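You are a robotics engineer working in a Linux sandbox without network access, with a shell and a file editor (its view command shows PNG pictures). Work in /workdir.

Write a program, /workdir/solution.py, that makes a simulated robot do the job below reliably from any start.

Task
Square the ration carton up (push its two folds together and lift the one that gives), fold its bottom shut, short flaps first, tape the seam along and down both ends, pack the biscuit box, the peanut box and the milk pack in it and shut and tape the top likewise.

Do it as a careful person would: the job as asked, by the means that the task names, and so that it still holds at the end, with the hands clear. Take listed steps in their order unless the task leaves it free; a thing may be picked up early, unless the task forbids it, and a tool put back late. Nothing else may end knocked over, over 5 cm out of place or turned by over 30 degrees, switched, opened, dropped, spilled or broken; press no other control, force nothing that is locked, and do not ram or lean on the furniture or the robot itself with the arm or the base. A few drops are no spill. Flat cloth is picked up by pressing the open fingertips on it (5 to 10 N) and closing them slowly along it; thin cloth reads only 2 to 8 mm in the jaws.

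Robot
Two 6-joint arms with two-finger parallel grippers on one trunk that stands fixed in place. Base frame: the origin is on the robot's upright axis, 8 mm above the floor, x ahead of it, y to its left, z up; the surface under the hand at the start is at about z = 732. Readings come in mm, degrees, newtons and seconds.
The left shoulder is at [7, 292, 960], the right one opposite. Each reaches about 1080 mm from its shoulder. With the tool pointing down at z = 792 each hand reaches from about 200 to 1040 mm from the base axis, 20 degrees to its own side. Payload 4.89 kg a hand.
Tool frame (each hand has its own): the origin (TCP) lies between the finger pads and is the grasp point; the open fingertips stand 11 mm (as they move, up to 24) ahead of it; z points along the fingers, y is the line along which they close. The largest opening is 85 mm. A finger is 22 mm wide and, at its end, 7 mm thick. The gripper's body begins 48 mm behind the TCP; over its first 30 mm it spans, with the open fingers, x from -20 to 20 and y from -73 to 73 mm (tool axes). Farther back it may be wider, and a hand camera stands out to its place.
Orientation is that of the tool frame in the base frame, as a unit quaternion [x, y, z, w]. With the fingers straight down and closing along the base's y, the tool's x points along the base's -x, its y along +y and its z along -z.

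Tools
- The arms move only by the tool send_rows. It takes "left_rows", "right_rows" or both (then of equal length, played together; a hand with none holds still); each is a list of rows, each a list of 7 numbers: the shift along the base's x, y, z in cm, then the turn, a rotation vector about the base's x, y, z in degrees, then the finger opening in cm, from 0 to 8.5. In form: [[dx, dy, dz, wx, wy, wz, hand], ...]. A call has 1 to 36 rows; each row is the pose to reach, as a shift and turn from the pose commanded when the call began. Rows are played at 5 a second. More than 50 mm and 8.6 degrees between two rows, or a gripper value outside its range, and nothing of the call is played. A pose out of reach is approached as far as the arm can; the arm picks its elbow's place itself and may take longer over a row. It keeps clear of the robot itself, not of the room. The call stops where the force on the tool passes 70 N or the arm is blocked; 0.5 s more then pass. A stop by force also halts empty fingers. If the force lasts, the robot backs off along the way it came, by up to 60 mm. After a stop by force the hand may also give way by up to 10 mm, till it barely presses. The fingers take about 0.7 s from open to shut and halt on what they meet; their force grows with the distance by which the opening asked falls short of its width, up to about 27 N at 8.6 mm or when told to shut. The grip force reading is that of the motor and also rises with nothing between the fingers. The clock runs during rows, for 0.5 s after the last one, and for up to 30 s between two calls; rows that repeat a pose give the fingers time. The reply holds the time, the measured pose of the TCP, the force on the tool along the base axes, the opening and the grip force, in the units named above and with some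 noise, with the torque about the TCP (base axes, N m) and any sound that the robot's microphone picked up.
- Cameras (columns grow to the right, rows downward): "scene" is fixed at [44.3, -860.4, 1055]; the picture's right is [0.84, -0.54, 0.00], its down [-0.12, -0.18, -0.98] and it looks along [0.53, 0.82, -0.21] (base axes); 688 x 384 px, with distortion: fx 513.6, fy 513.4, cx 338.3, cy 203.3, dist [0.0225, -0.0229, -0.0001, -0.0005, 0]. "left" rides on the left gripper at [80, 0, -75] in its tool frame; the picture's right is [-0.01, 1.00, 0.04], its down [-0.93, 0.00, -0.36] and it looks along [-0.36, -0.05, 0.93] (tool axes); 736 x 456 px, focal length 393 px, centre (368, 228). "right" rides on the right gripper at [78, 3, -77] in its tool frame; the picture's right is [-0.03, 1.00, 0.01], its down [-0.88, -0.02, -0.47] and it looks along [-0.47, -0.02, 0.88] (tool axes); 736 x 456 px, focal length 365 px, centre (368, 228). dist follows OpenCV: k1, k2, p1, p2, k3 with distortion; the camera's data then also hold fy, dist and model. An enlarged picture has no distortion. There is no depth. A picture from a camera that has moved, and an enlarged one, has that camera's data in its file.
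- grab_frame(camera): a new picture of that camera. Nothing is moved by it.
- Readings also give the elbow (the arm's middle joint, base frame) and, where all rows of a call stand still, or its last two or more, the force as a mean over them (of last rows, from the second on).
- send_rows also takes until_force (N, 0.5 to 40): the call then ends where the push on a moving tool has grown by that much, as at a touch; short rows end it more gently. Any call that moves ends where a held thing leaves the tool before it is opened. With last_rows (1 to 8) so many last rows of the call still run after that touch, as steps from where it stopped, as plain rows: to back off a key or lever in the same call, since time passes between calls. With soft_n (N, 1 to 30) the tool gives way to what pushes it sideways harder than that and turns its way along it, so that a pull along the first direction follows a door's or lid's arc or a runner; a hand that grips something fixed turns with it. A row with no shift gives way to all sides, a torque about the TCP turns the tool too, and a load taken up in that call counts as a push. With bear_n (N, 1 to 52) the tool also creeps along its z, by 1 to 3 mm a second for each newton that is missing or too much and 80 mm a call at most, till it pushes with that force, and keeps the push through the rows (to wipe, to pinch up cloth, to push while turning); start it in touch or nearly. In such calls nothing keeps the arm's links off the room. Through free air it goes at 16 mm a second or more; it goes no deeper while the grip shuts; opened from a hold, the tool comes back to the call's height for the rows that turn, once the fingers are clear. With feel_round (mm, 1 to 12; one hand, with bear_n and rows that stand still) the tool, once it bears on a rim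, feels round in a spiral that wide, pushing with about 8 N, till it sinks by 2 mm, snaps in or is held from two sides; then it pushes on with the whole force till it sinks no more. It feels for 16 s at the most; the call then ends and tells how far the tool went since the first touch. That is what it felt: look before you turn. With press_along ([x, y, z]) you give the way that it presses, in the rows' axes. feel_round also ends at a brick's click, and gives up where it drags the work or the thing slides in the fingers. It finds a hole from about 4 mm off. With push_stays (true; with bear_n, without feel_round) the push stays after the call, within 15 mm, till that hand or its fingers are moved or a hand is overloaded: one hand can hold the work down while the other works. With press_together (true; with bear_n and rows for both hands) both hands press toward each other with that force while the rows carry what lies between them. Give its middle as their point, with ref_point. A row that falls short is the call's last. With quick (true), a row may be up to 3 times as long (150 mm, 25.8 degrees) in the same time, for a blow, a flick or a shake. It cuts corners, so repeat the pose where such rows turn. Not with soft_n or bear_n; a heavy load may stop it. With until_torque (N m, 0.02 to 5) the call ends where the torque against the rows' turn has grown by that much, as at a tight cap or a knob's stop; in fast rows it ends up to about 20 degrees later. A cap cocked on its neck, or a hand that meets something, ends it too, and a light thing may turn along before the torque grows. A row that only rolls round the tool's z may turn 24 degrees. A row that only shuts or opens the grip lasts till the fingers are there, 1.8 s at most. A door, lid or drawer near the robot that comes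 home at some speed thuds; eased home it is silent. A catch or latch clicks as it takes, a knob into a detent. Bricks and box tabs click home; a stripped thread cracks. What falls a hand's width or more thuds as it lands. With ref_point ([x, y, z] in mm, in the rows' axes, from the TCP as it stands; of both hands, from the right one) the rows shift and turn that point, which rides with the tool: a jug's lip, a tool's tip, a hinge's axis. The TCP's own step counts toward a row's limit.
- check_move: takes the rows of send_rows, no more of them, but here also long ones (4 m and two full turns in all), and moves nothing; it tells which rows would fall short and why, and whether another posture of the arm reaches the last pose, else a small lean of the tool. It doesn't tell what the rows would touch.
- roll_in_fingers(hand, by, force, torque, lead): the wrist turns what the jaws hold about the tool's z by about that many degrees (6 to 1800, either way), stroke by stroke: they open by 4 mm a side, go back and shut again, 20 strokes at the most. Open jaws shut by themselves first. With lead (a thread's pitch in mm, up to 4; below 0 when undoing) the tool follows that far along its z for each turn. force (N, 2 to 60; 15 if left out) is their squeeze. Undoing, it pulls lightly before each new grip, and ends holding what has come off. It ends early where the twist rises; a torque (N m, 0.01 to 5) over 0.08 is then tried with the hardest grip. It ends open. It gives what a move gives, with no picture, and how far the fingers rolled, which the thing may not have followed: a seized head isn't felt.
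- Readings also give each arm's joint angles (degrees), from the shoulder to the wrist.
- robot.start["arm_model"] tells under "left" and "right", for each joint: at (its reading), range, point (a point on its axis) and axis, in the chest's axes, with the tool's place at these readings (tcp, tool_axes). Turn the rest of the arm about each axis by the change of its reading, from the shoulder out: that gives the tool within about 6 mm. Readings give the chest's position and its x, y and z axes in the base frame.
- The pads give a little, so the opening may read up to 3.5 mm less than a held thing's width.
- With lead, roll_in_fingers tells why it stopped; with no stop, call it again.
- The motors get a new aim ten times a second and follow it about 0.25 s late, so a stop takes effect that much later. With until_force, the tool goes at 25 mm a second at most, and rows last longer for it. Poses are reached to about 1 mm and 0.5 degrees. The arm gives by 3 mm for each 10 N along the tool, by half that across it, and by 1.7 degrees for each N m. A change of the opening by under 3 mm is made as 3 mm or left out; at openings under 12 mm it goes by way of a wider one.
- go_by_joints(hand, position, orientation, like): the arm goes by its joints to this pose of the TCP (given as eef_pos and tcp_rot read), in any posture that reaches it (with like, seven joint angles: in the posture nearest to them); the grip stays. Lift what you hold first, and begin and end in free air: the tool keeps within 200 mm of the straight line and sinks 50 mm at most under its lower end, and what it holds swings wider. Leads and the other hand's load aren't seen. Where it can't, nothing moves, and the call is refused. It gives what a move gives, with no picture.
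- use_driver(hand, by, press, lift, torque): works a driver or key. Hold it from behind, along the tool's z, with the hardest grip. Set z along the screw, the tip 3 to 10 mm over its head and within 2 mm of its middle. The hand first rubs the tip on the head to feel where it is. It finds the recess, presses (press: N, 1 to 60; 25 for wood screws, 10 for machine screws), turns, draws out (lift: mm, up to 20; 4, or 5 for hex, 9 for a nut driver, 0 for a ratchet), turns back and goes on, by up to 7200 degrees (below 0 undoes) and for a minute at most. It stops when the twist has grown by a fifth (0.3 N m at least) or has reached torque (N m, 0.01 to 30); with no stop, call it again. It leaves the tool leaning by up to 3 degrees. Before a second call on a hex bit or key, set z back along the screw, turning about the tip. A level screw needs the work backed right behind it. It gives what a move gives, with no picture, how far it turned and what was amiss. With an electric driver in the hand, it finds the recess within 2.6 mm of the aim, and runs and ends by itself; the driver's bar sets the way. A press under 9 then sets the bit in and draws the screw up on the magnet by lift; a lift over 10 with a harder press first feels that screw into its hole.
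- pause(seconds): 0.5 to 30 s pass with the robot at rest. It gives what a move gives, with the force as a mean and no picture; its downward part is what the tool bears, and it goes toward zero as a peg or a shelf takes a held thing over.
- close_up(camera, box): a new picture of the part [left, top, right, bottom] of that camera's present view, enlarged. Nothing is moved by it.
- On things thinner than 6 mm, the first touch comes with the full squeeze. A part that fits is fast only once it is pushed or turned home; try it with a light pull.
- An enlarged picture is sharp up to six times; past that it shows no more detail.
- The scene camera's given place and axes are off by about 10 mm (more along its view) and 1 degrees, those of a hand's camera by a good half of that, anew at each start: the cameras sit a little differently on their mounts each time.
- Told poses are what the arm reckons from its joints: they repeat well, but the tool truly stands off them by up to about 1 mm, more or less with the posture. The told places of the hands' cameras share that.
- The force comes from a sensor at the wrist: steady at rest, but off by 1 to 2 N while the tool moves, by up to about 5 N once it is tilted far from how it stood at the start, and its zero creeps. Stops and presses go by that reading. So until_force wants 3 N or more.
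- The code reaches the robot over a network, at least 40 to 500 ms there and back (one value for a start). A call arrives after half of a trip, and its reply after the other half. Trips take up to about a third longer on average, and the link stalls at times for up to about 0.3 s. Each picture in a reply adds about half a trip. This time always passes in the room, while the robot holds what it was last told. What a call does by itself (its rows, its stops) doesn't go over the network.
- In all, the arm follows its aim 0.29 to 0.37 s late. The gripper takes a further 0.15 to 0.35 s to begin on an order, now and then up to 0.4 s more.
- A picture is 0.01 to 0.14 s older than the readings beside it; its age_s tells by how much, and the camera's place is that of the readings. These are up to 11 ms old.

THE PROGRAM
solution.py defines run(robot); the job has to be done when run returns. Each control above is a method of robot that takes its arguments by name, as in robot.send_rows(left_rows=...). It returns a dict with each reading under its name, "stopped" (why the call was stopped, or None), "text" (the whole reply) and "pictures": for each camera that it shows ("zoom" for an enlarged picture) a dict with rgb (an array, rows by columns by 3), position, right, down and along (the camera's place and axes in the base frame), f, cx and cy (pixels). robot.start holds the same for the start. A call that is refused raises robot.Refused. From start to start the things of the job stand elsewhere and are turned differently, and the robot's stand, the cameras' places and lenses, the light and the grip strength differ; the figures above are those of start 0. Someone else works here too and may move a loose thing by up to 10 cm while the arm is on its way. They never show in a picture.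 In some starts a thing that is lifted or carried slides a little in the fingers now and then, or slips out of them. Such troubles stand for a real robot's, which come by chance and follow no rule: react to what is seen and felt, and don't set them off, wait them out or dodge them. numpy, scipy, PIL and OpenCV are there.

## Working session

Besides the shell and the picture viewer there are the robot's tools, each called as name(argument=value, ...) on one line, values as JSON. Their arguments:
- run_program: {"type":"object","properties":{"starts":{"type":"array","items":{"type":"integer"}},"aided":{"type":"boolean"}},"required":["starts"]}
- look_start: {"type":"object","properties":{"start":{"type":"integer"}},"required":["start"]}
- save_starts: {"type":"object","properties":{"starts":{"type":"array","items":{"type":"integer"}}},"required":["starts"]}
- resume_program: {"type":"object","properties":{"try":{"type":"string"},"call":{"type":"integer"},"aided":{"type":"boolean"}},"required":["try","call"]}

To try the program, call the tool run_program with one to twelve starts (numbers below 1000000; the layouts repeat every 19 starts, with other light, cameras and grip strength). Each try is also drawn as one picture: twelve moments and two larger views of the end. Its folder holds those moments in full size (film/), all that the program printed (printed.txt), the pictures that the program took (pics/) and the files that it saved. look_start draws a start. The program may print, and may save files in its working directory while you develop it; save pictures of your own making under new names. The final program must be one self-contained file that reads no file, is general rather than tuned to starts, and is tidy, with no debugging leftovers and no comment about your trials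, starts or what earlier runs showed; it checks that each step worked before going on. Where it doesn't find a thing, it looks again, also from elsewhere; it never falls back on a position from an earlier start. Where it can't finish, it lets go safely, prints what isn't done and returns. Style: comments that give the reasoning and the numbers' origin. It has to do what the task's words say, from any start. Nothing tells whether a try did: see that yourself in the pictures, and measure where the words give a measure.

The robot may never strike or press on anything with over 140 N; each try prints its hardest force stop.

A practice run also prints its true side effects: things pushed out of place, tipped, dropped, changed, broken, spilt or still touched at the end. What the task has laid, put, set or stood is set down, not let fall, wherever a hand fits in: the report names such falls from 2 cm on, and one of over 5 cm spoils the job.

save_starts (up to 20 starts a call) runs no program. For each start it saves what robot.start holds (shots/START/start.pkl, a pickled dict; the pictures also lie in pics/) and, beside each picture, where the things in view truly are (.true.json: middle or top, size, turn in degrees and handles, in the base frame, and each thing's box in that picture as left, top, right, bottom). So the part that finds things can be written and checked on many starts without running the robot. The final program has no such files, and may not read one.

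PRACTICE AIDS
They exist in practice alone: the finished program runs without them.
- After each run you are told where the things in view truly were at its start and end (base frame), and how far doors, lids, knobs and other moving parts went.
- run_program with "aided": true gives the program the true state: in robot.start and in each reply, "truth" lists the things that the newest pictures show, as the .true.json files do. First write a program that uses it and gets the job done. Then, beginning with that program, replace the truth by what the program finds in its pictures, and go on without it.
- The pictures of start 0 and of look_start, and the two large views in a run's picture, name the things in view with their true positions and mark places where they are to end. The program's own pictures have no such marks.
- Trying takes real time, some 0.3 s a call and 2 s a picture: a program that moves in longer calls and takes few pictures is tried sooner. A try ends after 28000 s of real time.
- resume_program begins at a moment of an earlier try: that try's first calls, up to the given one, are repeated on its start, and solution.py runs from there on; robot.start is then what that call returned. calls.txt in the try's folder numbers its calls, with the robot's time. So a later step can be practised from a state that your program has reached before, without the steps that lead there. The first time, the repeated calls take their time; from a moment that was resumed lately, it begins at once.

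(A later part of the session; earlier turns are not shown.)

```bash
cd /workdir && cat src/g_job.py
```

```text
# -------------------------------------------------------------------------------------- the job

SET_TIME = 10.0             # a crease held for that long keeps about 60 % of its bend
TRIES = 4


class Job:
    def __init__(self, robot):
        self.hands = Hands(robot)
        self.scene = Scene(self.hands)
        self.steps = closing_steps()
        self.bench = self.order = self.slant = self.work_place = self.turning = None
        self.held = None            # the name of what a hand holds, that hand, and its path for putting it back
        self.gun_place = None       # where the gun belongs
        self.slots = {}             # where each of the goods that are not packed yet is to go
        self.strips = {RIM_INVERTED: 0, RIM_UPRIGHT: 0}

    def stages(self):
        return [("find the things", self.find_things),
                ("square the carton up", self.square_up),
                ("stand it bottom up", self.stand_up),
                ("slide it to where there is room", self.slide_to_work),
                ("fold the bottom's short flaps", lambda: self.fold_short(RIM_INVERTED)),
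                ("fold the bottom's long flaps", lambda: self.fold_long(RIM_INVERTED)),
                ("tape the bottom", lambda: self.tape(RIM_INVERTED)),
                ("tip the carton onto its end", self.tip_over),
                ("set it upright", self.set_upright),
                ("slide it clear of the goods", self.assign_slots),
                ("open its top", self.spread),
                ("pack the biscuit box", lambda: self.pack("biscuit box")),
                ("pack the peanut box", lambda: self.pack("peanut box")),
                ("pack the milk pack", lambda: self.pack("milk pack")),
                ("slide the carton back", self.slide_back),
                ("fold the top's short flaps", lambda: self.fold_short(RIM_UPRIGHT)),
                ("fold the top's long flaps", lambda: self.fold_long(RIM_UPRIGHT)),
                ("tape the top", lambda: self.tape(RIM_UPRIGHT)),
                ("take the hands away", lambda: self.scene.travel(PARKED))]

    def persist(self, stage):
        """After a mishap, let go, put things in order and begin the stage anew."""
        for attempt in range(TRIES):
            try:
                if attempt and self.bench:
                    self.put_in_order()
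                return stage()
            except Trouble as trouble:
                print(f"Letting go, because {trouble}.")
                self.let_go()
                if attempt == TRIES - 1:
                    raise

    def let_go(self):
        """Take the hands apart and up out of the work, and put back what is held."""
        hands, scene = self.hands, self.scene
        line = (hands.aim["right"] - hands.aim["left"])[:3, 3] * (1, 1, 0)
        parted = [shift(*side * line / norm(line)) @ hands.aim[hand] for hand, side in zip(HANDS, (-20, 20))]
        with contextlib.suppress(Trouble):
            if self.held and not len(hands.load[self.held[1]]):
                (name, hand, _), self.held = self.held, None
                scene.keep(name, place(*hands.aim[hand][:2, 3], scene.table, 0), scene.sizes[name])
                scene.fallen.add(name)
            for hand in HANDS:
                if hands.width(hand) > hands.opening[hand] + 1 and not len(hands.load[hand]):
                    hands.grip(hand, hands.width(hand) + 16)
            if all(pose[2, 3] < scene.table + 220 for pose in parted):
                hands.move(HANDS, [parted], speed=60)
            for hand in HANDS:
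                balls = hands.tool(hand)
                rise = scene.table + 2 * SPAN + 15 - (apply(hands.aim[hand], balls[:, :3])[:, 2] - balls[:, 3]).min()
                if rise > 0:
                    with contextlib.suppress(Trouble):
                        hands.move(hand, [shift(z=rise) @ hands.aim[hand]], speed=100)
            if self.held:
                self.put_back()
            scene.travel(PARKED)

    def put_in_order(self):
        scene = self.scene
        if self.held:
            self.put_back()
        scene.locate_carton()
        if "gun" in scene.fallen:   # it is heavy enough to have pushed the leaflet along
            scene.find_leaflet([], scene.pose["leaflet"][:3, 3] - 220 * X)
            scene.find_again("gun")
        if self.gun_place is not None and (scene.shapes["gun"] is not GUN or apart(scene.pose["gun"], self.gun_place, 30, 15)):
            self.fetch_gun()

    @property
    def carton(self):
        return self.scene.pose["carton"]

    def way(self, step):
        return self.steps[step].best(self.carton, self.scene.obstacles("carton"))[1]

    def hover(self, name, goals, opening=SHUT):
        """Bring the hands to the poses that goals() gives for a thing, and see that it has stayed meanwhile."""
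        scene, wanted = self.scene, 0.3 if name == "carton" else 0.5
        for _ in range(3):
            scene.travel(goals(), opening=opening)
            support, before = scene.still_there(name, [hand for hand, pose in goals().items() if pose is not PARKED[hand]]), scene.pose[name]
            if support > wanted:
                return
            scene.find_again(name)
            if apart(scene.pose[name], before, 20, 10):
                break
            wanted = support - 0.12     # it is there, and only shows poorly from so near
        raise Trouble(f"the {name} has moved")

    def hover_both(self, poses, opening=SHUT):
        self.hover("carton", lambda: dict(zip(HANDS, self.carton @ poses())), opening)

    def push_between(self):
        """How hard the hands press toward each other, but for the sensors' zero."""
        line = (self.hands.aim["right"] - self.hands.aim["left"])[:3, 3]
        return (self.hands.force("right") - self.hands.force("left")) @ line / norm(line) / 2

    # Erecting

    def find_things(self):
        self.scene.survey()
        self.scene.locate_carton()
        self.bench = self.scene.bench()

    def drag_flat(self, route):
        hands = self.hands
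        grip = plan_drag(route, self.scene.obstacles("carton"))
        self.hover_both(lambda: shift(z=70) @ grip)
        hands.move(HANDS, [self.carton @ shift(z=12) @ grip], speed=120)
        for hand, pose in zip(HANDS, self.carton @ shift(z=-8) @ grip):
            if not hands.touch(hand, pose):
                raise Trouble("the flat carton was not felt")
        pressed = inv(self.carton) @ shift(z=-2.5) @ np.array([hands.aim[hand] for hand in HANDS])
        hands.move(HANDS, [self.carton @ pressed], hold=1)
        hands.move(HANDS, [pose @ pressed for pose, in refine([[pose] for pose in route], 20, 4)], speed=100, hold=1)
        hands.move(HANDS, [route[-1] @ shift(z=50) @ pressed], speed=120)
        self.scene.keep_carton(FLAT, route[-1])
        self.scene.locate_carton()

    def square_up(self):
        hands = self.hands
        self.order = 1 if self.carton[1, 0] < 0 else -1
        self.steps.update(erecting_steps(self.order))
        route = plan_erecting(self.bench, self.carton, self.order, self.scene.obstacles("carton"))[2]["slide"]
        if route:
            self.drag_flat(route)
        aside = shift(y=self.way("square")[0])
        self.hover_both(lambda: aside @ fold_grip(-14, 70)[::self.order])

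        # The fingers' edges have to meet the folds to a millimetre, so each hand feels for the table.
        hands.move(HANDS, [self.carton @ aside @ fold_grip(-14, 8)[::self.order]], speed=100, hold=1)
        felt = []
        for hand in HANDS:
            if not hands.touch(hand, shift(z=-22) @ hands.aim[hand]):
                raise Trouble("the table was not felt")
            felt.append(apply(hands.pose(hand), [(PAD, 0, tip_ahead(SHUT))])[0, 2])
        if np.ptp(felt) > 4.5:
            raise Trouble("a finger came down on something")
        self.scene.set_table(np.mean(felt))
        self.bench.height = self.scene.table
        own = np.array([shift(z=height - np.mean(felt)) for height in felt])

        def go(path, **options):
            hands.move(HANDS, own @ self.carton @ aside @ np.array(path)[:, ::self.order], **options)

        go([fold_grip(-12), fold_grip(-4)], speed=50, hold=1)
        zero = self.push_between()
        go([fold_grip(9)], speed=15, hold=1)
        if self.push_between() - zero < 8:
            raise Trouble("the folds were not felt")
        go([opened_to(angle) for angle in (5, 10, 20, 30, 40)], speed=80, hold=1)
        if self.push_between() - zero > 30:
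            raise Trouble("the fold did not give")
        # Bent to 135 degrees, as far as they go, the creases spring back to square.
        go([opened_to(angle) for angle in (*range(50, 131, 10), 135)], speed=80, hold=2)
        hands.wait(SET_TIME)
        go([opened_to(angle) for angle in (125, 115, 105, 95, 88)] + off_folds(), speed=80)
        self.scene.keep_carton(TUBE, self.carton)
        self.scene.locate_carton(FLAT)
        if self.scene.shapes["carton"] is FLAT or abs(self.scene.sizes["carton"][0] - 90) > 12:
            raise Trouble("the carton did not stay square")

    # Moving the carton

    def roll(self, parts, outcome, goal):
        """One quarter turn between the two hands, from above the walls to above them again at the goal."""
        hands, scene, before = self.hands, self.scene, self.scene.shapes["carton"]
        self.hover_both(lambda: parts[0][0], SQUEEZE_OPENING)
        way = np.array([blend(self.carton, goal, min(k / 9, 1)) for k in range(len(parts[2]))])[:, None]
        approach, squeeze, carry, leave = [frame @ np.array(part) for frame, part in zip((self.carton, self.carton, way, goal), parts)]
        hands.move(HANDS, approach, speed=120, hold=2)
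        zero = self.push_between()
        line = (squeeze[0, 1] - squeeze[0, 0])[:3, 3]
        tighter = np.array([shift(*side * line / norm(line)) for side in (1.5, -1.5)])
        for _ in range(5):
            hands.move(HANDS, squeeze, speed=50, hold=2)
            if self.push_between() - zero > 10:
                break
            squeeze, carry = tighter @ squeeze, tighter @ carry
        else:
            raise Trouble("the carton was not felt between the hands")
        try:
            # Fingers that the load has pried apart count as losing their hold when they spring back, unless they are opening.
            hands.move(HANDS, carry, speed=150, hold=2, opening=SQUEEZE_OPENING + 4, carrying=True)
            hands.move(HANDS, leave, speed=60)
        except Trouble:             # it may have fallen either way
            self.let_go()
        scene.keep_carton(outcome, goal)
        scene.locate_carton(before)
        if scene.shapes["carton"] is before:
            raise Trouble("the carton did not turn")

    def stand_up(self):
        parts = quarter_turn(END, TUBE_PROFILE, -1, *self.way("stand"))
        self.roll([np.array(part)[:, ::self.order] for part in parts], carton_shape(RIM_INVERTED, 0, 0), self.carton)

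    def tip_over(self):
        self.turning = self.way("over")
        self.roll(turn_over_parts(0, *self.turning), on_end_shape(self.turning[0]), self.work_place)

    def set_upright(self):
        self.steps["upright"] = turning_step([1], self.turning[:1])
        self.roll(turn_over_parts(1, *self.way("upright")), carton_shape(RIM_UPRIGHT, 0, 0), self.work_place)

    def pull(self, route, rim):
        """Slide the standing carton along a route by one of its upright flaps."""
        if not route:
            return
        hands, scene = self.hands, self.scene
        hand, pinch = plan_pinch(route, rim, scene.obstacles("carton"))
        self.hover("carton", lambda: {**PARKED, hand: self.carton @ shift(z=60) @ pinch}, 40)
        hands.move(hand, [self.carton @ pinch], speed=100)
        hands.grip(hand, SHUT)
        if not 1.5 < hands.width(hand) < 8:
            raise Trouble("the flap was not gripped")
        # The table's drag skews an untaped carton; a few fading swings let it spring square again.
        turned = wrap(yaw_of(route[2]) - yaw_of(route[0]))
        swings = [route[-1] @ turn(Z, np.sign(turned) * angle) for angle in (12, -9, 6, -3, 0) if abs(turned) > 30]
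        hands.move(hand, [pose @ pinch for pose, in refine([[pose] for pose in route + swings], 20, 8)], speed=90, hold=2)
        hands.grip(hand, 40)
        hands.move(hand, [route[-1] @ shift(z=60) @ pinch], speed=120)
        scene.keep_carton(scene.shapes["carton"], route[-1])
        scene.locate_carton()
        if apart(self.carton, route[-1], 25, 12):
            raise Trouble("the carton did not follow the hand")

    def slide_to_work(self):
        scene = self.scene
        for name in FACES:
            scene.glance(name)
        room, _, ways, self.slant = plan_work(self.bench, self.carton, scene.pose["gun"], scene.obstacles("carton"))
        if room < -25:
            raise Trouble("the tape gun or the carton is out of reach")
        self.steps.update(taping_steps(self.slant))
        self.pull(ways["slide"], RIM_INVERTED)
        # Its two ends are alike; from here on x is the one that points toward the robot.
        self.work_place = self.carton @ turn(Z, 180 * (abs(wrap(yaw_of(self.carton) - 210)) > 90))
        scene.keep_carton(scene.shapes["carton"], self.work_place, (scene.sizes["carton"][0], 0, 0, 0, 0))

    def filling_route(self, slots):
        goods = [(self.scene.blocks[name][0], end) for name, end in slots.items()]
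        return plan_filling(self.bench, self.carton, goods, self.scene.obstacles("carton"))

    def assign_slots(self):
        """A box goes to each end, and the tall pack last between them."""
        choices = [dict(zip(GOODS, (end, -end, 0))) for end in (1, -1)]
        (_, route), self.slots = max(((self.filling_route(slots), slots) for slots in choices),
                                     key=lambda plan: plan[0][0] - 12 * bool(plan[0][1]))
        self.pull(route, RIM_UPRIGHT)

    def slide_back(self):
        if apart(self.carton, self.work_place, 14, 7):
            slide = Slide(self.carton, CARTON_FOOT, 360)
            self.pull(slide.best(self.work_place, self.scene.obstacles("carton"))[1], RIM_UPRIGHT)

    # Folding

    def fold_short(self, rim):
        """Bent well past level, the short flaps stay down while the long ones come over them."""
        def at(angle):
            return np.array(short_flaps_at(rim, angle, *way))

        way = self.way("short")
        self.hover_both(lambda: shift(z=45) @ at(-15))
        self.hands.move(HANDS, [self.carton @ at(angle) for angle in (-15, *range(0, 141, 10), 147)], speed=60, hold=2)
        self.hands.wait(SET_TIME)
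        self.hands.move(HANDS, self.carton @ np.array([at(130), at(100), at(75), shift(z=90) @ at(75)]), speed=100)
        self.scene.keep_carton(carton_shape(rim, 88, self.scene.shapes["carton"].sizes[-1]), self.carton)
        self.scene.locate_carton()

    def fold_long(self, rim):
        def at(angle):
            return np.array(long_flaps_at(rim, angle, *way))

        way, first = self.way("long"), -20 if rim == RIM_INVERTED else -75
        self.hover_both(lambda: shift(z=45 + FLAP * (1 - cosd(first))) @ at(first))
        if self.hands.move(HANDS, [self.carton @ at(angle) for angle in range(first, 91, 5)], speed=60, hold=2, until_force=28):
            raise Trouble("the long flaps jammed")
        self.hands.wait(SET_TIME)
        self.hands.move(HANDS, self.carton @ np.array([at(80), at(60), at(40), at(25), shift(z=50) @ at(25)]), speed=100)
        self.scene.keep_carton(carton_shape(rim, 90, 52), self.carton)
        self.scene.locate_carton()

    def spread(self):
        """Bend the long flaps outward, to make room for the gripper and its camera."""
        def at(angle):
            return np.array(spread_at(angle, *way))

        way = self.way("spread")
        self.hover_both(lambda: shift(z=50) @ at(-25))
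        self.hands.move(HANDS, [self.carton @ at(angle) for angle in (-25, *range(0, 91, 10))], speed=60, hold=2)
        self.hands.wait(SET_TIME)
        self.hands.move(HANDS, self.carton @ np.array([at(70), at(50), at(30), shift(z=60) @ at(30)]), speed=100)
        self.scene.keep_carton(carton_shape(RIM_UPRIGHT, 0, -52), self.carton)
        self.scene.locate_carton()

    # Handling the gun and the goods

    def take(self, name, hand, grip, width, margin, squeeze):
        """Grip a thing of that width: the fingers come open by a margin more and shut to a squeeze less."""
        hands, scene = self.hands, self.scene
        self.hover(name, lambda: {**PARKED, hand: shift(z=OVER[name == "gun"]) @ scene.pose[name] @ grip}, width + margin)
        if hands.move(hand, [scene.pose[name] @ grip], speed=25, hold=2, until_force=5):
            raise Trouble(f"the fingers came down on the {name}")
        hands.grip(hand, width - squeeze)
        if not hands.opening[hand] + 0.7 < hands.width(hand) or abs(hands.width(hand) - width) > 6:
            raise Trouble(f"the {name} was not gripped")
        del scene.blocks[name]

    def hold(self, name, hand, grip, balls, way_back):
        """Note what a hand holds. The grip and the balls are in the thing's frame; the way back ends just over the table."""
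        self.held = (name, hand, way_back)
        self.hands.load[hand] = np.c_[apply(inv(grip), balls[:, :3]), balls[:, 3]]

    def release(self, margin):
        hand, self.held = self.held[1], None
        self.hands.load[hand] = NOTHING
        self.hands.grip(hand, self.hands.width(hand) + margin)

    def put_back(self):
        hands, scene, (name, hand, path) = self.hands, self.scene, self.held
        scene.travel({**PARKED, hand: path[0]})
        with contextlib.suppress(OutOfReach):       # a little off its place it lies just as well
            hands.move(hand, path, speed=120, spin=30)
        with contextlib.suppress(OutOfReach):
            hands.touch(hand, shift(z=-40) @ path[-1], 7 if name == "gun" else 5)
        self.release(28 if name == "gun" else 18)
        scene.keep(name, self.gun_place.copy() if name == "gun" else scene.pose[name], scene.sizes[name])
        hands.move(hand, [shift(z=OVER[name == "gun"]) @ hands.aim[hand]], speed=120)

    def fetch_gun(self):
        """Bring a fallen gun back to its place and onto its plate. In a light grip on its butt it swings
        nose down, whichever side was up; a hard grip then keeps it so."""
        hands, scene, seen = self.hands, self.scene, self.scene.pose["gun"]
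        lie = ON_ROLL if scene.shapes["gun"] is GUN_ON_ROLL else shift()
        hanging, hoisting, laying = plan_fetching(seen, lie, self.gun_place, scene.obstacles("gun"))
        self.take("gun", "right", inv(seen) @ hoisting[1], HANDLE_SIZE[1], 29, 2)
        self.hold("gun", "right", hanging, GUN_BALLS, laying)
        hands.move("right", hoisting[2:], speed=80, hold=3)
        hands.grip("right", SHUT)
        scene.shapes["gun"] = GUN
        self.put_back()
        if not scene.locate("gun", self.gun_place):
            scene.fallen.add("gun")
            raise Trouble("the gun did not come to lie on its plate")

    def nudge(self, name):
        """Drag a box into the open under a fingertip; the pad holds it better than the table does."""
        hands, scene = self.hands, self.scene
        hand, on, route = plan_nudge(self.bench, scene.blocks[name][0], self.slots[name], self.carton, self.around(name))
        self.hover(name, lambda: {**PARKED, hand: shift(z=OVER[0]) @ route[0] @ on})
        hands.move(hand, [shift(z=15) @ route[0] @ on], speed=80)
        if not hands.touch(hand, shift(z=-8) @ route[0] @ on):
            raise Trouble(f"the {name} was not felt")
        on = inv(route[0]) @ shift(z=-1) @ hands.aim[hand]
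        hands.move(hand, [pose @ on for pose in route] + [shift(z=OVER[0]) @ route[-1] @ on], speed=50)
        scene.keep(name, route[-1], scene.sizes[name])

    def around(self, name):
        return self.scene.obstacles(name, "carton") + opened_carton(self.carton)

    def pack(self, name):
        def plan():
            scene.find_again(name)
            return plan_packing(scene.blocks[name][0], self.slots[name], self.carton, self.around(name))

        hands, scene = self.hands, self.scene
        if name in scene.fallen and scene.lies_in_carton(name):
            scene.fallen.remove(name)
            del self.slots[name], scene.blocks[name]
        if name not in self.slots:
            return
        # It may have come to lie under a flap or against a neighbour.
        room, hand, grip, placing = plan()
        if room < -4:
            self.pull(self.filling_route(self.slots)[1], RIM_UPRIGHT)
            room, hand, grip, placing = plan()
        if room < -4 and scene.sizes[name][2] < 60:
            self.nudge(name)
            room, hand, grip, placing = plan()

        size, placing = scene.sizes[name], self.carton @ placing
        balls = np.array([(x * size[0] / 3, 0, 25, 32) for x in (-1, 0, 1)])
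        self.take(name, hand, grip, abs(grip[:2, 1]) @ size[:2], 16, 7)
        way_back = [shift(z=height) @ hands.aim[hand] for height in (130, 25)]
        self.hold(name, hand, grip, balls, way_back)
        hands.move(hand, way_back[:1], speed=120)
        scene.travel({hand: shift(z=OVER_SLOT) @ placing})
        hands.move(hand, [shift(z=150) @ placing], speed=80)
        if hands.move(hand, [shift(z=32) @ placing], speed=25, until_force=4.5):
            raise Trouble(f"the {name} caught on its way in")
        if not hands.touch(hand, shift(z=-20) @ placing):
            raise Trouble(f"the {name} did not meet the carton's floor")
        self.release(18)
        del self.slots[name]
        hands.move(hand, [shift(z=OVER_SLOT) @ placing], speed=100)
        scene.locate_carton()

    # Taping

    def tape(self, rim):
        """A strip that was heard to unwind all along counts unless bare card is seen; a second one always does."""
        if not self.strips[rim]:
            self.lay_strip(rim)
        if self.strips[rim] < 2 and self.scene.looks_bare(rim):
            self.lay_strip(rim)

    def hold_gun(self, grip):
        way_back = shift(z=5) @ np.array(gun_raising(self.gun_place, grip, self.scene.obstacles())[::-1])
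        self.hold("gun", "right", grip, GUN_BALLS, way_back)

    def lay_strip(self, rim):
        hands, scene, grip = self.hands, self.scene, gun_grip(self.slant)
        scene.find_again("gun")
        self.take("gun", "right", grip, HANDLE_SIZE[1], 29, HANDLE_SIZE[1])
        if self.gun_place is None:
            self.gun_place = scene.pose["gun"]
        self.hold_gun(grip)
        hands.move("right", gun_raising(scene.pose["gun"], grip, scene.obstacles()), spin=42)

        # The roller has to run within 10 mm of the seam, so the other camera sees how the gun sits now.
        way, yaw = self.way("tape start"), yaw_of(self.carton)
        scene.travel({**PARKED, "right": shift(z=30) @ self.carton @ tape_start(rim, way[-1])[0] @ grip})
        roll = apply(hands.pose("right") @ inv(grip), [(40, -20, 28)])[0]
        views = [scene.look(left=(roll, (yaw + side, 65, 290, yaw + side)))[0] for side in (-45, -5)]
        grip, support = fit_held_gun(views, hands.pose("right"), grip)
        if support < 0.25:
            raise Trouble("the gun does not sit right in the fingers")
        self.hold_gun(grip)

        unwound = all(self.run_tape(rim, grip, *way))
        self.strips[rim] += unwound
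        self.put_back()
        scene.locate_carton()
        if not unwound:
            raise Trouble("the tape did not unwind all along")

    def run_tape(self, rim, grip, along, azimuth, tilt, elevation):
        """Lay one strip up the far end, along the seam and down the near end, and cut it. Tells for each
        of the three whether tape was heard to unwind."""
        hands, scene, carton, top = self.hands, self.scene, self.carton, top_of(rim)
        ahead, width, heard = carton[:3, 0], hands.width("right"), []

        def at(*guns):
            return [carton @ gun @ grip for gun in guns]

        def onward(forward, up=0.0):
            return [shift(*forward * ahead + up * Z) @ hands.aim["right"]]

        def lean(end, zero, *pose):
            hands.move("right", at(gun_on(end, *pose)), speed=25, hold=3)
            if end * (hands.force("right") - zero) @ ahead < 2.2:
                raise Trouble("the roller did not bear on the carton's end")

        def check():
            if hands.width("right") > width + 4:
                raise Trouble("the roller caught on an edge")

        # The left hand holds both long flaps down, until enough tape is laid to do that.
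        scene.travel({"left": carton @ straddle(rim, along, azimuth, tilt, -75)}, opening=OPEN)
        hands.move("left", [carton @ straddle(rim, along, azimuth, tilt, 12)], speed=60, hold=2)
        hands.move("right", at(*tape_start(rim, elevation)), speed=100, hold=3)
        hands.hear("rip")
        lean(-1, hands.force("right"), top - TAB, elevation, ON_END)
        hands.move("right", onward(0, TAB - 4), speed=25)
        heard.append(hands.hear("rip") > 0)
        # Pressed down on the very edge the roller would slip back, so it clears that by a hair.
        hands.move("right", at(*[gun_at(x - END, top + z, elevation) for x, z in ((-2, 5), (0, 14), (6, 13), (13, 11))]),
                   speed=25, hold=2)
        check()
        hands.press("right", onward(0), ON_SEAM, -Z)
        hands.press("right", onward(HANDOVER + END - 13), ON_SEAM, -Z)
        check()

        hands.move("left", [carton @ straddle(rim, along, azimuth, tilt, -50)], speed=60)
        scene.keep_carton(carton_shape(rim, 90, 90), carton)
        scene.travel({"left": PARKED["left"]})
        hands.press("right", onward(END - 13 - HANDOVER), ON_SEAM, -Z)
        hands.move("right", onward(22), speed=25)
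        check()
        heard.append(hands.hear("rip") > 3)

        # The gun leans over for the near end only beyond the edge: leaning, it gives too much to get past it.
        along, tilt, low = self.way("tape end")
        hands.move("right", at(*[gun_at(AT_WALL + 6, top + 8, angle) for angle in np.linspace(elevation, low, 9)],
                               gun_at(AT_WALL + 6, top - 7, low)), speed=80)
        scene.travel({"left": carton @ steady(rim, along, tilt, -30)})
        hands.move("left", [carton @ steady(rim, along, tilt, 10)], speed=30, hold=3)
        zero = hands.force("right")
        lean(1, zero, top - 7, low, ON_END)
        # Rolling down, the tape's drag lifts the roller off, so it bears harder as far as the blade allows.
        lean(1, zero, top - TAB, low, ON_END + 1 + (BLADE_CLEAR - low) / 2)
        check()
        heard.append(hands.hear("rip") > 0)
        hands.move("right", at(*[gun_on(1, top - TAB, angle, 5) for angle in np.linspace(BLADE_CLEAR + 3, CUT, 3)]), speed=50, hold=2)
        hands.move("right", at(*tape_end(rim)), speed=100)
        hands.move("left", [carton @ steady(rim, along, tilt, -40)], speed=60)
        return heard


def run(robot):
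    job = Job(robot)
    stages = job.stages()
    for number, (_, stage) in enumerate(stages):
        try:
            job.persist(stage)
        except Trouble:
            print("Not done:", "; ".join(name for name, _ in stages[number:]))
            return
```

```bash
cd /workdir && cat dev/sum.sh dev/lg.sh; dev/sum.sh 045 | head -60
```

```text
#!/bin/bash
# sum.sh RUNPREFIX: troubles, moves, check refusals per try
for d in /workdir/runs/$1*; do echo "== $(basename $d) $(grep STAGE $d/log.txt | tail -1) $(grep -E ' t[0-9]+ ' $d/log.txt | tail -1 | cut -d' ' -f2) checks $(grep -c 'CHECK.*would' $d/log.txt)"; grep -E "PRINT [LN]|would meet|out of reach|bare True|False.*\]$|thud|left the tool" $d/log.txt | grep -v "CHECK\|run_tape.*left hand.*left the tool" | cut -c1-${W:-150} | head -${H:-8}; grep -A12 Traceback $d/printed.txt | tail -4; done
#!/bin/bash
# lg.sh RUN FROM_STAGE [TO_STAGE]: the log without plain travels
awk -v a=$2 -v b=${3:-99} '/STAGE/{on=($4>=a && $4<=b)} on' /workdir/runs/$1/log.txt | grep -v -E '^[0-9]+ t[0-9]+ T/.*[0-9]  $' | cut -c1-${W:-190}
== 045_start19 435 # STAGE 18 take the hands away t951 checks 0
== 045_start20 470 # STAGE 18 take the hands away t951 checks 4
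239 t446 T/looks_bare L(-0.5 -0.5 0.4) R(0.0 0.3 0.0) w 0.0 0.0  ['left hand out of reach, approached as far as the arm can: row 34 (row 34: joint 3 a
240 t448 T/looks_bare L(-1.1 -0.1 0.8) R(-0.2 0.2 0.3) w 0.0 0.0  ['left hand out of reach, approached as far as the arm can: row 1 (row 1: joint 3 at
253 t473 roll/tip_over/persist L(-1.0 0.4 1.2) R(-1.2 0.8 -0.3) w 73.7 74.5  ['stopped in row 3 (left hand): the held thing left the tool']
== 045_start22 427 # STAGE 18 take the hands away t774 checks 0
234 t396 roll/tip_over/persist L(-3.3 2.0 4.3) R(-0.2 -0.1 -1.0) w 73.9 73.7  ['stopped in row 3 (left hand): the held thing left the tool']
== 045_start23 466 # STAGE 18 take the hands away t826 checks 0
== 045_start25 473 # STAGE 18 take the hands away t979 checks 4
226 t446 T/looks_bare L(0.4 0.1 -1.0) R(0.3 0.4 0.0) w 0.0 0.0  ['left hand out of reach, approached as far as the arm can: row 34 (row 34: joint 3 at
227 t447 T/looks_bare L(0.8 0.6 0.0) R(0.3 0.6 -0.3) w 0.0 0.0  ['left hand out of reach, approached as far as the arm can: row 1 (row 1: joint 3 at i
237 # PRINT Letting go, because a move was stopped (stopped in row 3 (left hand): the arm was blocked (forearm on something outside); the commanded po
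255 t500 roll/tip_over/persist L(1.2 -0.4 0.4) R(1.0 -0.9 -1.3) w 73.9 72.8  ['stopped in row 3 (right hand): the held thing left the tool']
469 t970 T/looks_bare L(0.9 -0.3 0.2) R(0.5 0.5 -0.6) w 0.0 0.0  ['left hand out of reach, approached as far as the arm can: row 16 (row 16: joint 3 a
== 045_start27 447 # STAGE 18 take the hands away t795 checks 0
301 # PRINT Letting go, because the peanut box was not gripped.
== 045_start28 486 # STAGE 17 tape the top t1519 checks 0
224 # tape bare True
270 # tape heard [True, True, False]
280 # PRINT Letting go, because the tape did not unwind all along.
292 # tape bare True
532 # tape heard [True, True, False]
542 # PRINT Letting go, because the tape did not unwind all along.
594 # tape heard [True, True, False]
604 # PRINT Letting go, because the tape did not unwind all along.
== 045_start31 426 # STAGE 18 take the hands away t760 checks 0
== 045_start32 469 # STAGE 18 take the hands away t1017 checks 0
177 t341 lay_strip/tape/persist L(-0.2 0.5 0.1) R(-0.3 0.0 -0.5) w 50.4 0.0  ['stopped in row 8 (right hand): the held thing left the tool']
177 # PRINT Letting go, because the load slipped from the fingers.
== 045_start37 460 # STAGE 18 take the hands away t980 checks 0
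246 t494 roll/tip_over/persist L(1.1 0.2 1.4) R(-3.7 5.8 -3.2) w 74.0 74.0  ['stopped in row 3 (left hand): the held thing left the tool']
```

```bash
cd /workdir && W=170 dev/lg.sh 045_start25 6 7 | tail -32; echo ------; W=170 dev/lg.sh 045_start25 9 11 | head -60
```

```text
221 # CHECK can_follow/T left hand would fall short: row 21 (row 21: joint 3 at its end (1 is at the shoulder); short by 15.0 mm and 6.0 degrees; no clear posture reaches
222 # CHECK can_follow/T left hand would fall short: row 34, 35 (row 34: joint 3 at its end (1 is at the shoulder); short by 15.0 mm and 6.0 degrees; no clear posture rea
223 # CHECK can_follow/T left hand would fall short: row 34 (row 34: joint 3 at its end (1 is at the shoulder); short by 25.0 mm and 6.0 degrees; no clear posture reaches
224 # CHECK can_follow/T left hand would fall short: row 25 (row 25: joint 3 at its end (1 is at the shoulder); short by 21.0 mm and 6.0 degrees; no clear posture reaches
226 t446 T/looks_bare L(0.4 0.1 -1.0) R(0.3 0.4 0.0) w 0.0 0.0  ['left hand out of reach, approached as far as the arm can: row 34 (row 34: joint 3 at its end (1 is at th
227 t447 T/looks_bare L(0.8 0.6 0.0) R(0.3 0.6 -0.3) w 0.0 0.0  ['left hand out of reach, approached as far as the arm can: row 1 (row 1: joint 3 at its end (1 is at the 
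228 = W87 B 90 90 90 90 T 0 0 0 1 C[701, -238, 862] y-21.0 t90 M[ 729. -172.  862.]
231 # tape bare False
231 # STAGE 7 tip the carton onto its end
231 # way over (-1, 36, 33) -2
235 # fit still_there/hover/roll (726.2 -175.5 735.0 160.9) [86.2 89.7 89.8 85.9 87.3] 0.61 from (729.3 -173.2 735.0 159.4)
235 # still carton hover/roll/tip_over 0.61
236 t462 roll/tip_over/persist L(4.1 2.2 -2.2) R(1.0 2.0 -2.9) w 70.0 70.3  
237 t463 roll/tip_over/persist L(4.2 2.4 -1.9) R(1.1 2.2 -2.0) w 70.0 70.3  ['stopped in row 3 (left hand): the arm was blocked (forearm on something outside)']
237 # PRINT Letting go, because a move was stopped (stopped in row 3 (left hand): the arm was blocked (forearm on something outside); the commanded pose is now the measur
238 t466 let_go/persist L(3.3 3.3 -2.3) R(1.0 2.5 -2.5) w 70.0 70.3  
239 t468 let_go/persist L(4.9 2.0 -1.9) R(1.0 2.6 -2.5) w 70.0 70.3  
240 t472 let_go/persist L(4.3 1.6 -1.6) R(1.4 2.1 -2.9) w 70.0 70.3  
245 = W87 B 90 90 90 90 T 0 - 0 1 C[701, -238, 862] y-21.0 t90 M[ 729. -172.  862.]
246 # fit locate_carton/put_in_order/persist (729.6 -172.8 735.0 159.8) [87.5 89.7 89.7 83.  85.1] 0.77 from (729.3 -173.2 735.0 159.4)
246 # way over (-1, 24, 45) -5
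249 = W87 B 90 90 90 90 T 0 0 0 1 C[701, -238, 862] y-21.0 t90 M[ 729. -172.  862.]
250 # fit still_there/hover/roll (727.4 -173.4 735.0 159.7) [87.3 89.7 89.7 87.6 87.6] 0.74 from (729.6 -172.8 735.0 159.8)
250 # still carton hover/roll/tip_over 0.74
251 t489 roll/tip_over/persist L(4.5 2.1 -1.8) R(1.4 1.5 -2.6) w 70.0 70.0  
252 t490 roll/tip_over/persist L(6.6 10.6 -2.4) R(-1.8 -6.9 -2.6) w 70.3 70.3  
253 t492 roll/tip_over/persist L(7.9 14.1 -2.2) R(-3.2 -10.4 -2.9) w 70.8 70.8  
254 t498 roll/tip_over/persist L(5.5 8.6 4.8) R(-3.1 -11.0 -0.5) w 74.8 73.6  
255 t500 roll/tip_over/persist L(1.2 -0.4 0.4) R(1.0 -0.9 -1.3) w 73.9 72.8  ['stopped in row 3 (right hand): the held thing left the tool']
256 t502 carry_on/roll/tip_over L(2.5 -0.6 0.3) R(1.1 -0.8 -1.8) w 73.9 72.8  
259 = W- B 90 - 90 90 T 0 - 0 0 C[704, -238, 843] y69.0 t87
260 # fit locate_carton/roll/tip_over (730.9 -171.1 735.0 158.8) [87.9] 0.65 from (729.1 -170.4 735.0 159.5)
------
273 # STAGE 9 slide it clear of the goods
273 # plan C -3 stay
273 # plan C 21 (728.5 -209.7 735.0 -170.9)
276 = W87 B 89 89 90 90 T 0 0 0 0 C[707, -238, 793] y160.0 t90 M[ 729. -170.  793.]
276 # fit still_there/hover/pull (727.9 -166.0 735.0 159.8) [91.2  3.1 -0.6 -0.1  2.2] 0.67 from (728.5 -169.7 735.0 159.1)
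276 # still carton hover/pull/assign_slots 0.67
277 t538 pull/assign_slots/persist L(0.2 -0.7 0.3) R(0.3 0.4 0.0) w 40.0 40.0  
278 t540 grip/pull/assign_slots L(0.1 -1.0 0.3) R(0.1 0.1 0.1) w 3.6 40.0  
279 t543 pull/assign_slots/persist L(-0.1 0.0 -0.3) R(0.3 0.3 -0.5) w 3.6 40.0  
280 t545 grip/pull/assign_slots L(0.1 0.2 -0.2) R(0.5 0.1 -0.2) w 40.0 40.0  
281 t547 pull/assign_slots/persist L(1.2 -0.1 0.7) R(0.3 0.3 0.0) w 40.0 40.0  
284 = W87 B - 89 90 - T 0 0 0 0 C[741, -287, 793] y-173.0 t90
285 # fit locate_carton/pull/assign_slots (729.9 -218.0 735.0 -172.6) [91.1  0.6 -0.3  2.4 -1.2] 0.87 from (728.5 -209.7 735.0 -170.9)
285 # STAGE 10 open its top
285 # way spread (20,) 34
288 = W87 B 89 89 90 90 T 0 0 0 0 C[741, -287, 793] y-173.0 t90 M[ 729.5 -215.5  793. ]
289 # fit still_there/hover/spread (726.8 -219.3 735.0 -172.3) [91.1  1.5 -4.3  2.   0.6] 0.52 from (729.9 -218.0 735.0 -172.6)
289 # still carton hover/spread/persist 0.52
290 t563 spread/persist L(1.3 -2.4 4.4) R(1.1 2.3 3.5) w 0.0 0.0  
291 t574 wait/spread/persist L(1.6 -2.2 3.8) R(0.9 1.7 3.0) w 0.0 0.0  
292 t576 spread/persist L(-0.2 0.0 -0.5) R(0.6 -0.3 -0.5) w 0.0 0.0  
295 = W87 B - 89 - 90 T 0 0 -51 -51 C[741, -289, 793] y-173.0 t90 M[ 730. -218.  793.]
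296 # fit locate_carton/spread/persist (729.2 -219.2 735.0 -172.9) [ 91.1   1.7  -0.7 -50.7 -50.2] 0.87 from (729.9 -218.0 735.0 -172.6)
296 # STAGE 11 pack the biscuit box
299 = W87 B 89 89 90 90 T 0 0 -51 -51 C[741, -289, 793] y-173.0 t90 M[ 730. -218.  793.]
302 = W- B - - - - T 0 - - -51 C[741, -289, 793] y-173.0 t90
305 = W- B 89 - - 90 T 0 0 - -51 C[741, -289, 793] y-173.0 t90
305 # spot find/locate/find_again (849.8 150.6 735.0 36.0) 0.67
305 # fit locate/find_again/plan (849.4 151.1 735.0 37.3) [116.1  46.5  42.7] 0.96 from 
305 # plan pick 3 left
308 = W87 B 89 89 90 90 T 0 0 - -51 C[741, -289, 793] y-173.0 t90 M[ 730. -218.  793.]
308 # fit still_there/hover/take (849.5 151.8 735.0 37.4) [116.   46.5  42.7] 0.97 from (849.4 151.1 735.0 37.3)
308 # spot find/still_there/hover (855.4 157.1 735.0 36.0) 0.93
308 # fit still_there/hover/take (850.6 152.6 735.0 37.4) [118.8  47.6  38.2] 0.97 from 
308 # still biscuit box hover/take/pack 0.97
309 t602 take/pack/persist L(1.1 -0.2 1.0) R(0.1 0.2 -0.1) w 63.3 62.7  
310 t605 grip/take/pack L(0.3 0.0 3.9) R(0.4 0.2 -0.1) w 41.7 62.7 crack 
311 t607 pack/persist L(0.5 -1.0 -0.4) R(-0.1 -0.1 0.0) w 41.7 62.7  
314 t618 pack/persist L(0.4 0.0 -1.2) R(-0.2 0.0 0.0) w 41.7 62.7  
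315 t624 pack/persist L(1.2 1.0 -0.9) R(-0.1 0.0 -0.2) w 41.7 62.7  
316 t628 touch/pack/persist L(1.2 0.4 0.4) R(0.0 0.1 -0.2) w 41.7 62.7  ['stopped in row 14 (left hand): touch']
317 t630 grip/release/pack L(1.1 0.5 -0.2) R(0.2 0.3 0.0) w 60.5 62.7  
318 t633 pack/persist L(0.8 0.2 -1.1) R(0.0 0.2 0.0) w 60.5 62.7  
321 = MOVED biscuit box (array([849., 151., 756.]), -143.0, 0) -> (array([ 784., -213.,  763.]), -83.0, 0)
321 = W87 B - 89 90 90 T 0 0 -51 -51 C[737, -289, 793] y-173.0 t90 M[ 726.  -218.5  793. ]
322 # fit locate_carton/pack/persist (725.6 -219.5 735.0 -173.1) [ 91.1   1.5  -0.5 -50.6 -50.3] 0.86 from (729.2 -219.2 735.0 -172.9)
```

```bash
cd /workdir && cat src/e_hands.py; ls runs/045_start25 runs/045_start25/film
```

```text
# ------------------------------------------------------------------------------------ the hands

def sight(target, azimuth, tilt, distance, roll):
    """The tool's pose with its camera at that azimuth, tilt and distance from a target. The target lies
    20 degrees off the tool's axis, in the part of the picture that the fingers leave free."""
    return (place(*target, azimuth) @ turn(Y, tilt) @ turn(Z, roll - azimuth) @ turn(X, 180) @ shift(z=-distance)
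            @ turn(Y, 20) @ shift(-79, 0, 76))


GIVE = 0.25                 # mm a newton: between the arm's stated give along the tool and across it
NOTHING = np.zeros((0, 4))
PARKED = {"left": finger(430, 330, 1090, 180, 0), "right": finger(400, -620, 1090, 180, 0)}


class Hands:
    """Both arms: the poses commanded, moves along paths and round obstacles, and pictures."""

    def __init__(self, robot):
        self.robot, self.reading = robot, robot.start
        self.aim = {hand: self.pose(hand) for hand in HANDS}
        self.opening = {hand: min(OPEN, self.width(hand)) for hand in HANDS}
        self.load = dict.fromkeys(HANDS, NOTHING)       # what a hand holds, as balls in its frame
        self.cameras = {hand: Camera() for hand in HANDS}
        self.heard = []

    def pose(self, hand):
        pose = shift(*self.reading[hand + "_eef_pos"])
        pose[:3, :3] = Rotation.from_quat(self.reading[hand + "_tcp_rot"]).as_matrix()
        return pose

    def force(self, hand):
        return np.array(self.reading[hand + "_ft_force"], float)

    def width(self, hand):
        return self.reading[hand + "_gripper_width"]

    def tool(self, hand, opening=None):
        return np.vstack([hand_balls(self.width(hand) if opening is None else opening), self.load[hand]])

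    def balls(self, hand):
        centres, radii, _ = arm_balls(hand, self.pose(hand)[None], hand_balls(self.width(hand)))
        return np.c_[centres[0], radii]

    def note(self, reply):
        self.reading = {**self.reading, **reply}
        self.heard += reply.get("heard", "").replace(",", " ").split()
        return reply

    def hear(self, sound):
        """How often that sound came since the last time of asking."""
        count, self.heard = self.heard.count(sound), []
        return count

    def wait(self, seconds):
        self.note(self.robot.pause(seconds=seconds))

    def view(self, hand):
        picture = self.note(self.robot.grab_frame(camera=hand))["pictures"][hand]
        return View(self.cameras[hand], picture, np.vstack([self.balls(each) for each in HANDS]))

    def rows(self, hands, steps):
        rows = {hand + "_rows": [] for hand in hands}
        for k, hand in enumerate(hands):
            last = np.zeros(3)
            for step, twist in (difference(self.aim[hand], poses[k]) for poses in steps):
                # Past half a turn the rotation vector has to grow on instead of flipping over.
                last = twist * (1 - 360 / norm(twist)) if norm(twist - last) > 180 else twist
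                rows[hand + "_rows"].append([*(step / 10).tolist(), *last.tolist(), self.opening[hand] / 10])
        return rows

    def can_follow(self, route):
        """Ask the robot, which knows its own body better than the model does, about all but the last step."""
        steps = refine(route, 30, 6)[:-1]
        with contextlib.suppress(self.robot.Refused):
            if steps:
                reply = self.note(self.robot.check_move(**self.rows(HANDS, steps[::1 + len(steps) // 36])))
                return "hand would fall short" not in reply["text"]
        return True

    def move(self, who, path, speed=220.0, spin=40.0, hold=0, opening=None, carrying=False, **options):
        """Follow a path: poses for one hand, or tuples of poses for a tuple of hands. Speeds are per second
        and hold counts rows at the end. Tells whether a touch, asked for by until_force, ended it."""
        hands, path = ((who,), [[pose] for pose in path]) if who in HANDS else (who, list(path))
        if opening is not None:
            self.opening.update(dict.fromkeys(hands, float(np.clip(opening, SHUT, OPEN))))
        steps = refine([[self.aim[hand] for hand in hands]] + path, speed / 5, spin / 5)
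        steps += steps[-1:] * hold
        for first in range(0, len(steps), 36):
            part, meant = steps[first:first + 36], dict(self.aim)
            try:
                reply = self.note(self.robot.send_rows(**self.rows(hands, part), **options))
            except self.robot.Refused as refusal:
                raise Trouble(f"a move was refused ({refusal})") from None
            meant.update(zip(hands, part[-1]))
            # A stop or a pose out of reach leaves the command where the tool is.
            short = "out of reach" in reply["text"] or "would meet" in reply["text"]
            let_go = bool(reply["stopped"]) and "left the tool" in reply["text"]
            loose = HANDS if let_go else hands if reply["stopped"] or short else ()
            self.aim = {hand: self.pose(hand) if hand in loose else meant[hand] for hand in HANDS}
            for hand in HANDS:      # fingers that reach the opening asked hold nothing
                if len(self.load[hand]) and (let_go and f"({hand} hand)" in reply["text"] or self.width(hand) < self.opening[hand] + 0.3):
                    self.load[hand] = NOTHING
                    raise Trouble("the load slipped from the fingers")
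            if let_go and carrying:
                raise Trouble("the carton slipped from the hands")
            if let_go:
                return self.carry_on(hands, meant, steps[first:], speed, spin, options)
            if reply["stopped"] and "until_force" in options:
                return True
            if reply["stopped"]:
                raise Trouble(f"a move was stopped ({reply['stopped']})")
            if short and max(norm(self.aim[hand][:3, 3] - meant[hand][:3, 3]) for hand in hands) > 12:
                raise OutOfReach("an arm did not reach its pose")
        return False

    def carry_on(self, hands, meant, steps, speed, spin, options):
        """Open fingers that leave the card count as losing a held thing, which halts both arms."""
        for hand in set(HANDS) - set(hands):
            self.move(hand, [meant[hand]], speed=40)
        reached = np.argmin([norm(poses[0][:3, 3] - self.aim[hands[0]][:3, 3]) for poses in steps[:36]])
        return self.move(hands, steps[reached:], speed, spin, **options)

    def touch(self, hand, beyond, force=4.0):
        """Go toward a pose till the hand meets something, and tell whether it did."""
        return self.move(hand, [beyond], speed=15, spin=10, hold=1, until_force=force)

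    def press(self, hand, path, force, direction, speed=40):
        """Follow a path while bearing on a surface. The command creeps along as far as the hand went and
        the arm gave."""
        self.move(hand, path, speed, hold=5, bear_n=force, press_along=direction.tolist())
        creep = (self.pose(hand) - self.aim[hand])[:3, 3] @ direction + GIVE * force
        self.aim[hand] = shift(*creep * direction) @ self.aim[hand]

    def grip(self, who, opening):
        hands = (who,) if who in HANDS else who
        if any(abs(self.opening[hand] - opening) > 0.1 for hand in hands):
            self.move(hands, [[self.aim[hand] for hand in hands]], hold=2, opening=opening)

    def routes(self, start, goal):
        """Ways from one posture to another, the plainest first: straight, over the top, one hand after
        the other, and by way of the parking poses or of poses scattered round the straight way."""
        def raised(poses, height):
            return [shift(z=height * (norm(a - b) > 1)) @ pose for pose, a, b in zip(poses, start, goal)]

        yield [start, goal]
        parked, scatter = [PARKED[hand] for hand in HANDS], np.random.default_rng(0)
        for height in (50, 120, 220):
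            yield [start, raised(start, height), raised(goal, height), goal]
        for height in (0, 60, 160):
            up, over = raised(start, height), raised(goal, height)
            for via in ([up[0], over[1]], [over[0], up[1]]):
                yield [start, up, via, over, goal]
        for attempt in range(240):
            up, over = raised(start, scatter.uniform(0, 160)), raised(goal, scatter.uniform(0, 160))
            via = []
            for a, b, rest in zip(up, over, parked):
                pose = blend(blend(a, b, scatter.uniform()), rest, min(1, scatter.uniform(0, 1.5)))
                pose = shift(*scatter.normal(0, attempt / 2, 3)) @ pose @ turn(scatter.normal(0, attempt / 8, 3))
                via.append(pose if norm(a - b) > 1 else a)
            yield [start, up, via, over, goal]

    def travel(self, goals, blocks, table, opening=None, spin=42.0):
        """Go through free air to the poses given by hand; the other hand stays as it is."""
        hands = tuple(hand for hand in HANDS if hand in goals)
        start = [self.aim[hand] for hand in HANDS]
        goal = [goals.get(hand, self.aim[hand]) for hand in HANDS]
        tools = {hand: self.tool(hand, max(self.width(hand), (opening or 0) * (hand in goals))) for hand in HANDS}

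        def room(postures):
            return gaps(dict(zip(HANDS, np.swapaxes(postures, 0, 1))), tools, blocks, table, hands)

        # Ask for 20 mm in every gap all the way, but near the ends for no more than they have themselves.
        # Ways that give this come first; then the best of those that at least touch nothing.
        def free_routes():
            first, last, tight = room([start]), room([goal]), []
            for route in self.routes(start, goal):
                found = room(refine(route, 20, 6))
                count = np.arange(found.shape[1])
                spare = (found - np.minimum(np.minimum(first + 2 * count, last + 2 * count[::-1]), 20)).min()
                if spare > -4:
                    yield route
                elif (found > np.minimum(np.minimum(first, last) - 8, 0)).all():
                    tight.append((-spare, len(tight), route))
            yield from (route for _, _, route in sorted(tight))

        chosen = next(filter(self.can_follow, itertools.islice(free_routes(), 8)), None)
        if chosen is None:
            raise OutOfReach("there is no free way for the arms")
        self.move(hands, [[pose for hand, pose in zip(HANDS, poses) if hand in goals] for poses in chosen[1:]],
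                  spin=spin, hold=1, opening=opening)
        # In free air the reading is the better guide, so the next move takes out what error is left.
        self.aim.update({hand: self.pose(hand) for hand in hands})

    def viewpoint(self, hand, target, wish, other, blocks, table, enough):
        """The pose nearest to the wish (azimuth, tilt, distance, roll) that leaves the arm enough room, with
        the other hand at its pose and nothing in the line of sight."""
        changes = np.array(list(itertools.product((0, -25, 25, -60, 60), (0, -12, 12, -25, 25), (0, -60, 70, 150),
                                                  (0, -30, 30, -65, 65, -110, 110))))
        poses = np.array([sight(target, *values) for values in wish + changes])
        both_poses = {each: (poses if each == hand else np.broadcast_to(other, poses.shape))[:, None] for each in HANDS}
        room = clearance(both_poses, {each: self.tool(each, OPEN) for each in HANDS}, blocks, table, (hand,))[:, 0]
        rays = np.linspace(apply(poses, [(79, 0, -76)])[:, 0], target, 16, axis=1)
        for block in blocks:
            if block.distance(np.asarray(target)) > 0:
                room = np.minimum(room, np.maximum(15 + block.distance(rays[:, :-1]).min(1), 8))
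        return poses[np.argmax(np.minimum(room, enough) - abs(changes) @ (0.08, 0.15, 0.03, 0.04))]


runs/045_start25:
calls.txt
film
film.png
log.txt
pics
printed.txt
solution.py
state00.pkl
state01.pkl
state02.pkl
state03.pkl
state04.pkl
state05.pkl
state06.pkl
state07.pkl
state08.pkl
state09.pkl
state10.pkl
state11.pkl
state12.pkl
state13.pkl
state14.pkl
state15.pkl
state16.pkl
state17.pkl
state18.pkl
views.pkl

runs/045_start25/film:
00_0s.png
01_37s.png
02_64s.png
03_100s.png
04_152s.png
05_235s.png
06_301s.png
07_419s.png
08_584s.png
09_764s.png
10_859s.png
11_979s.png
```

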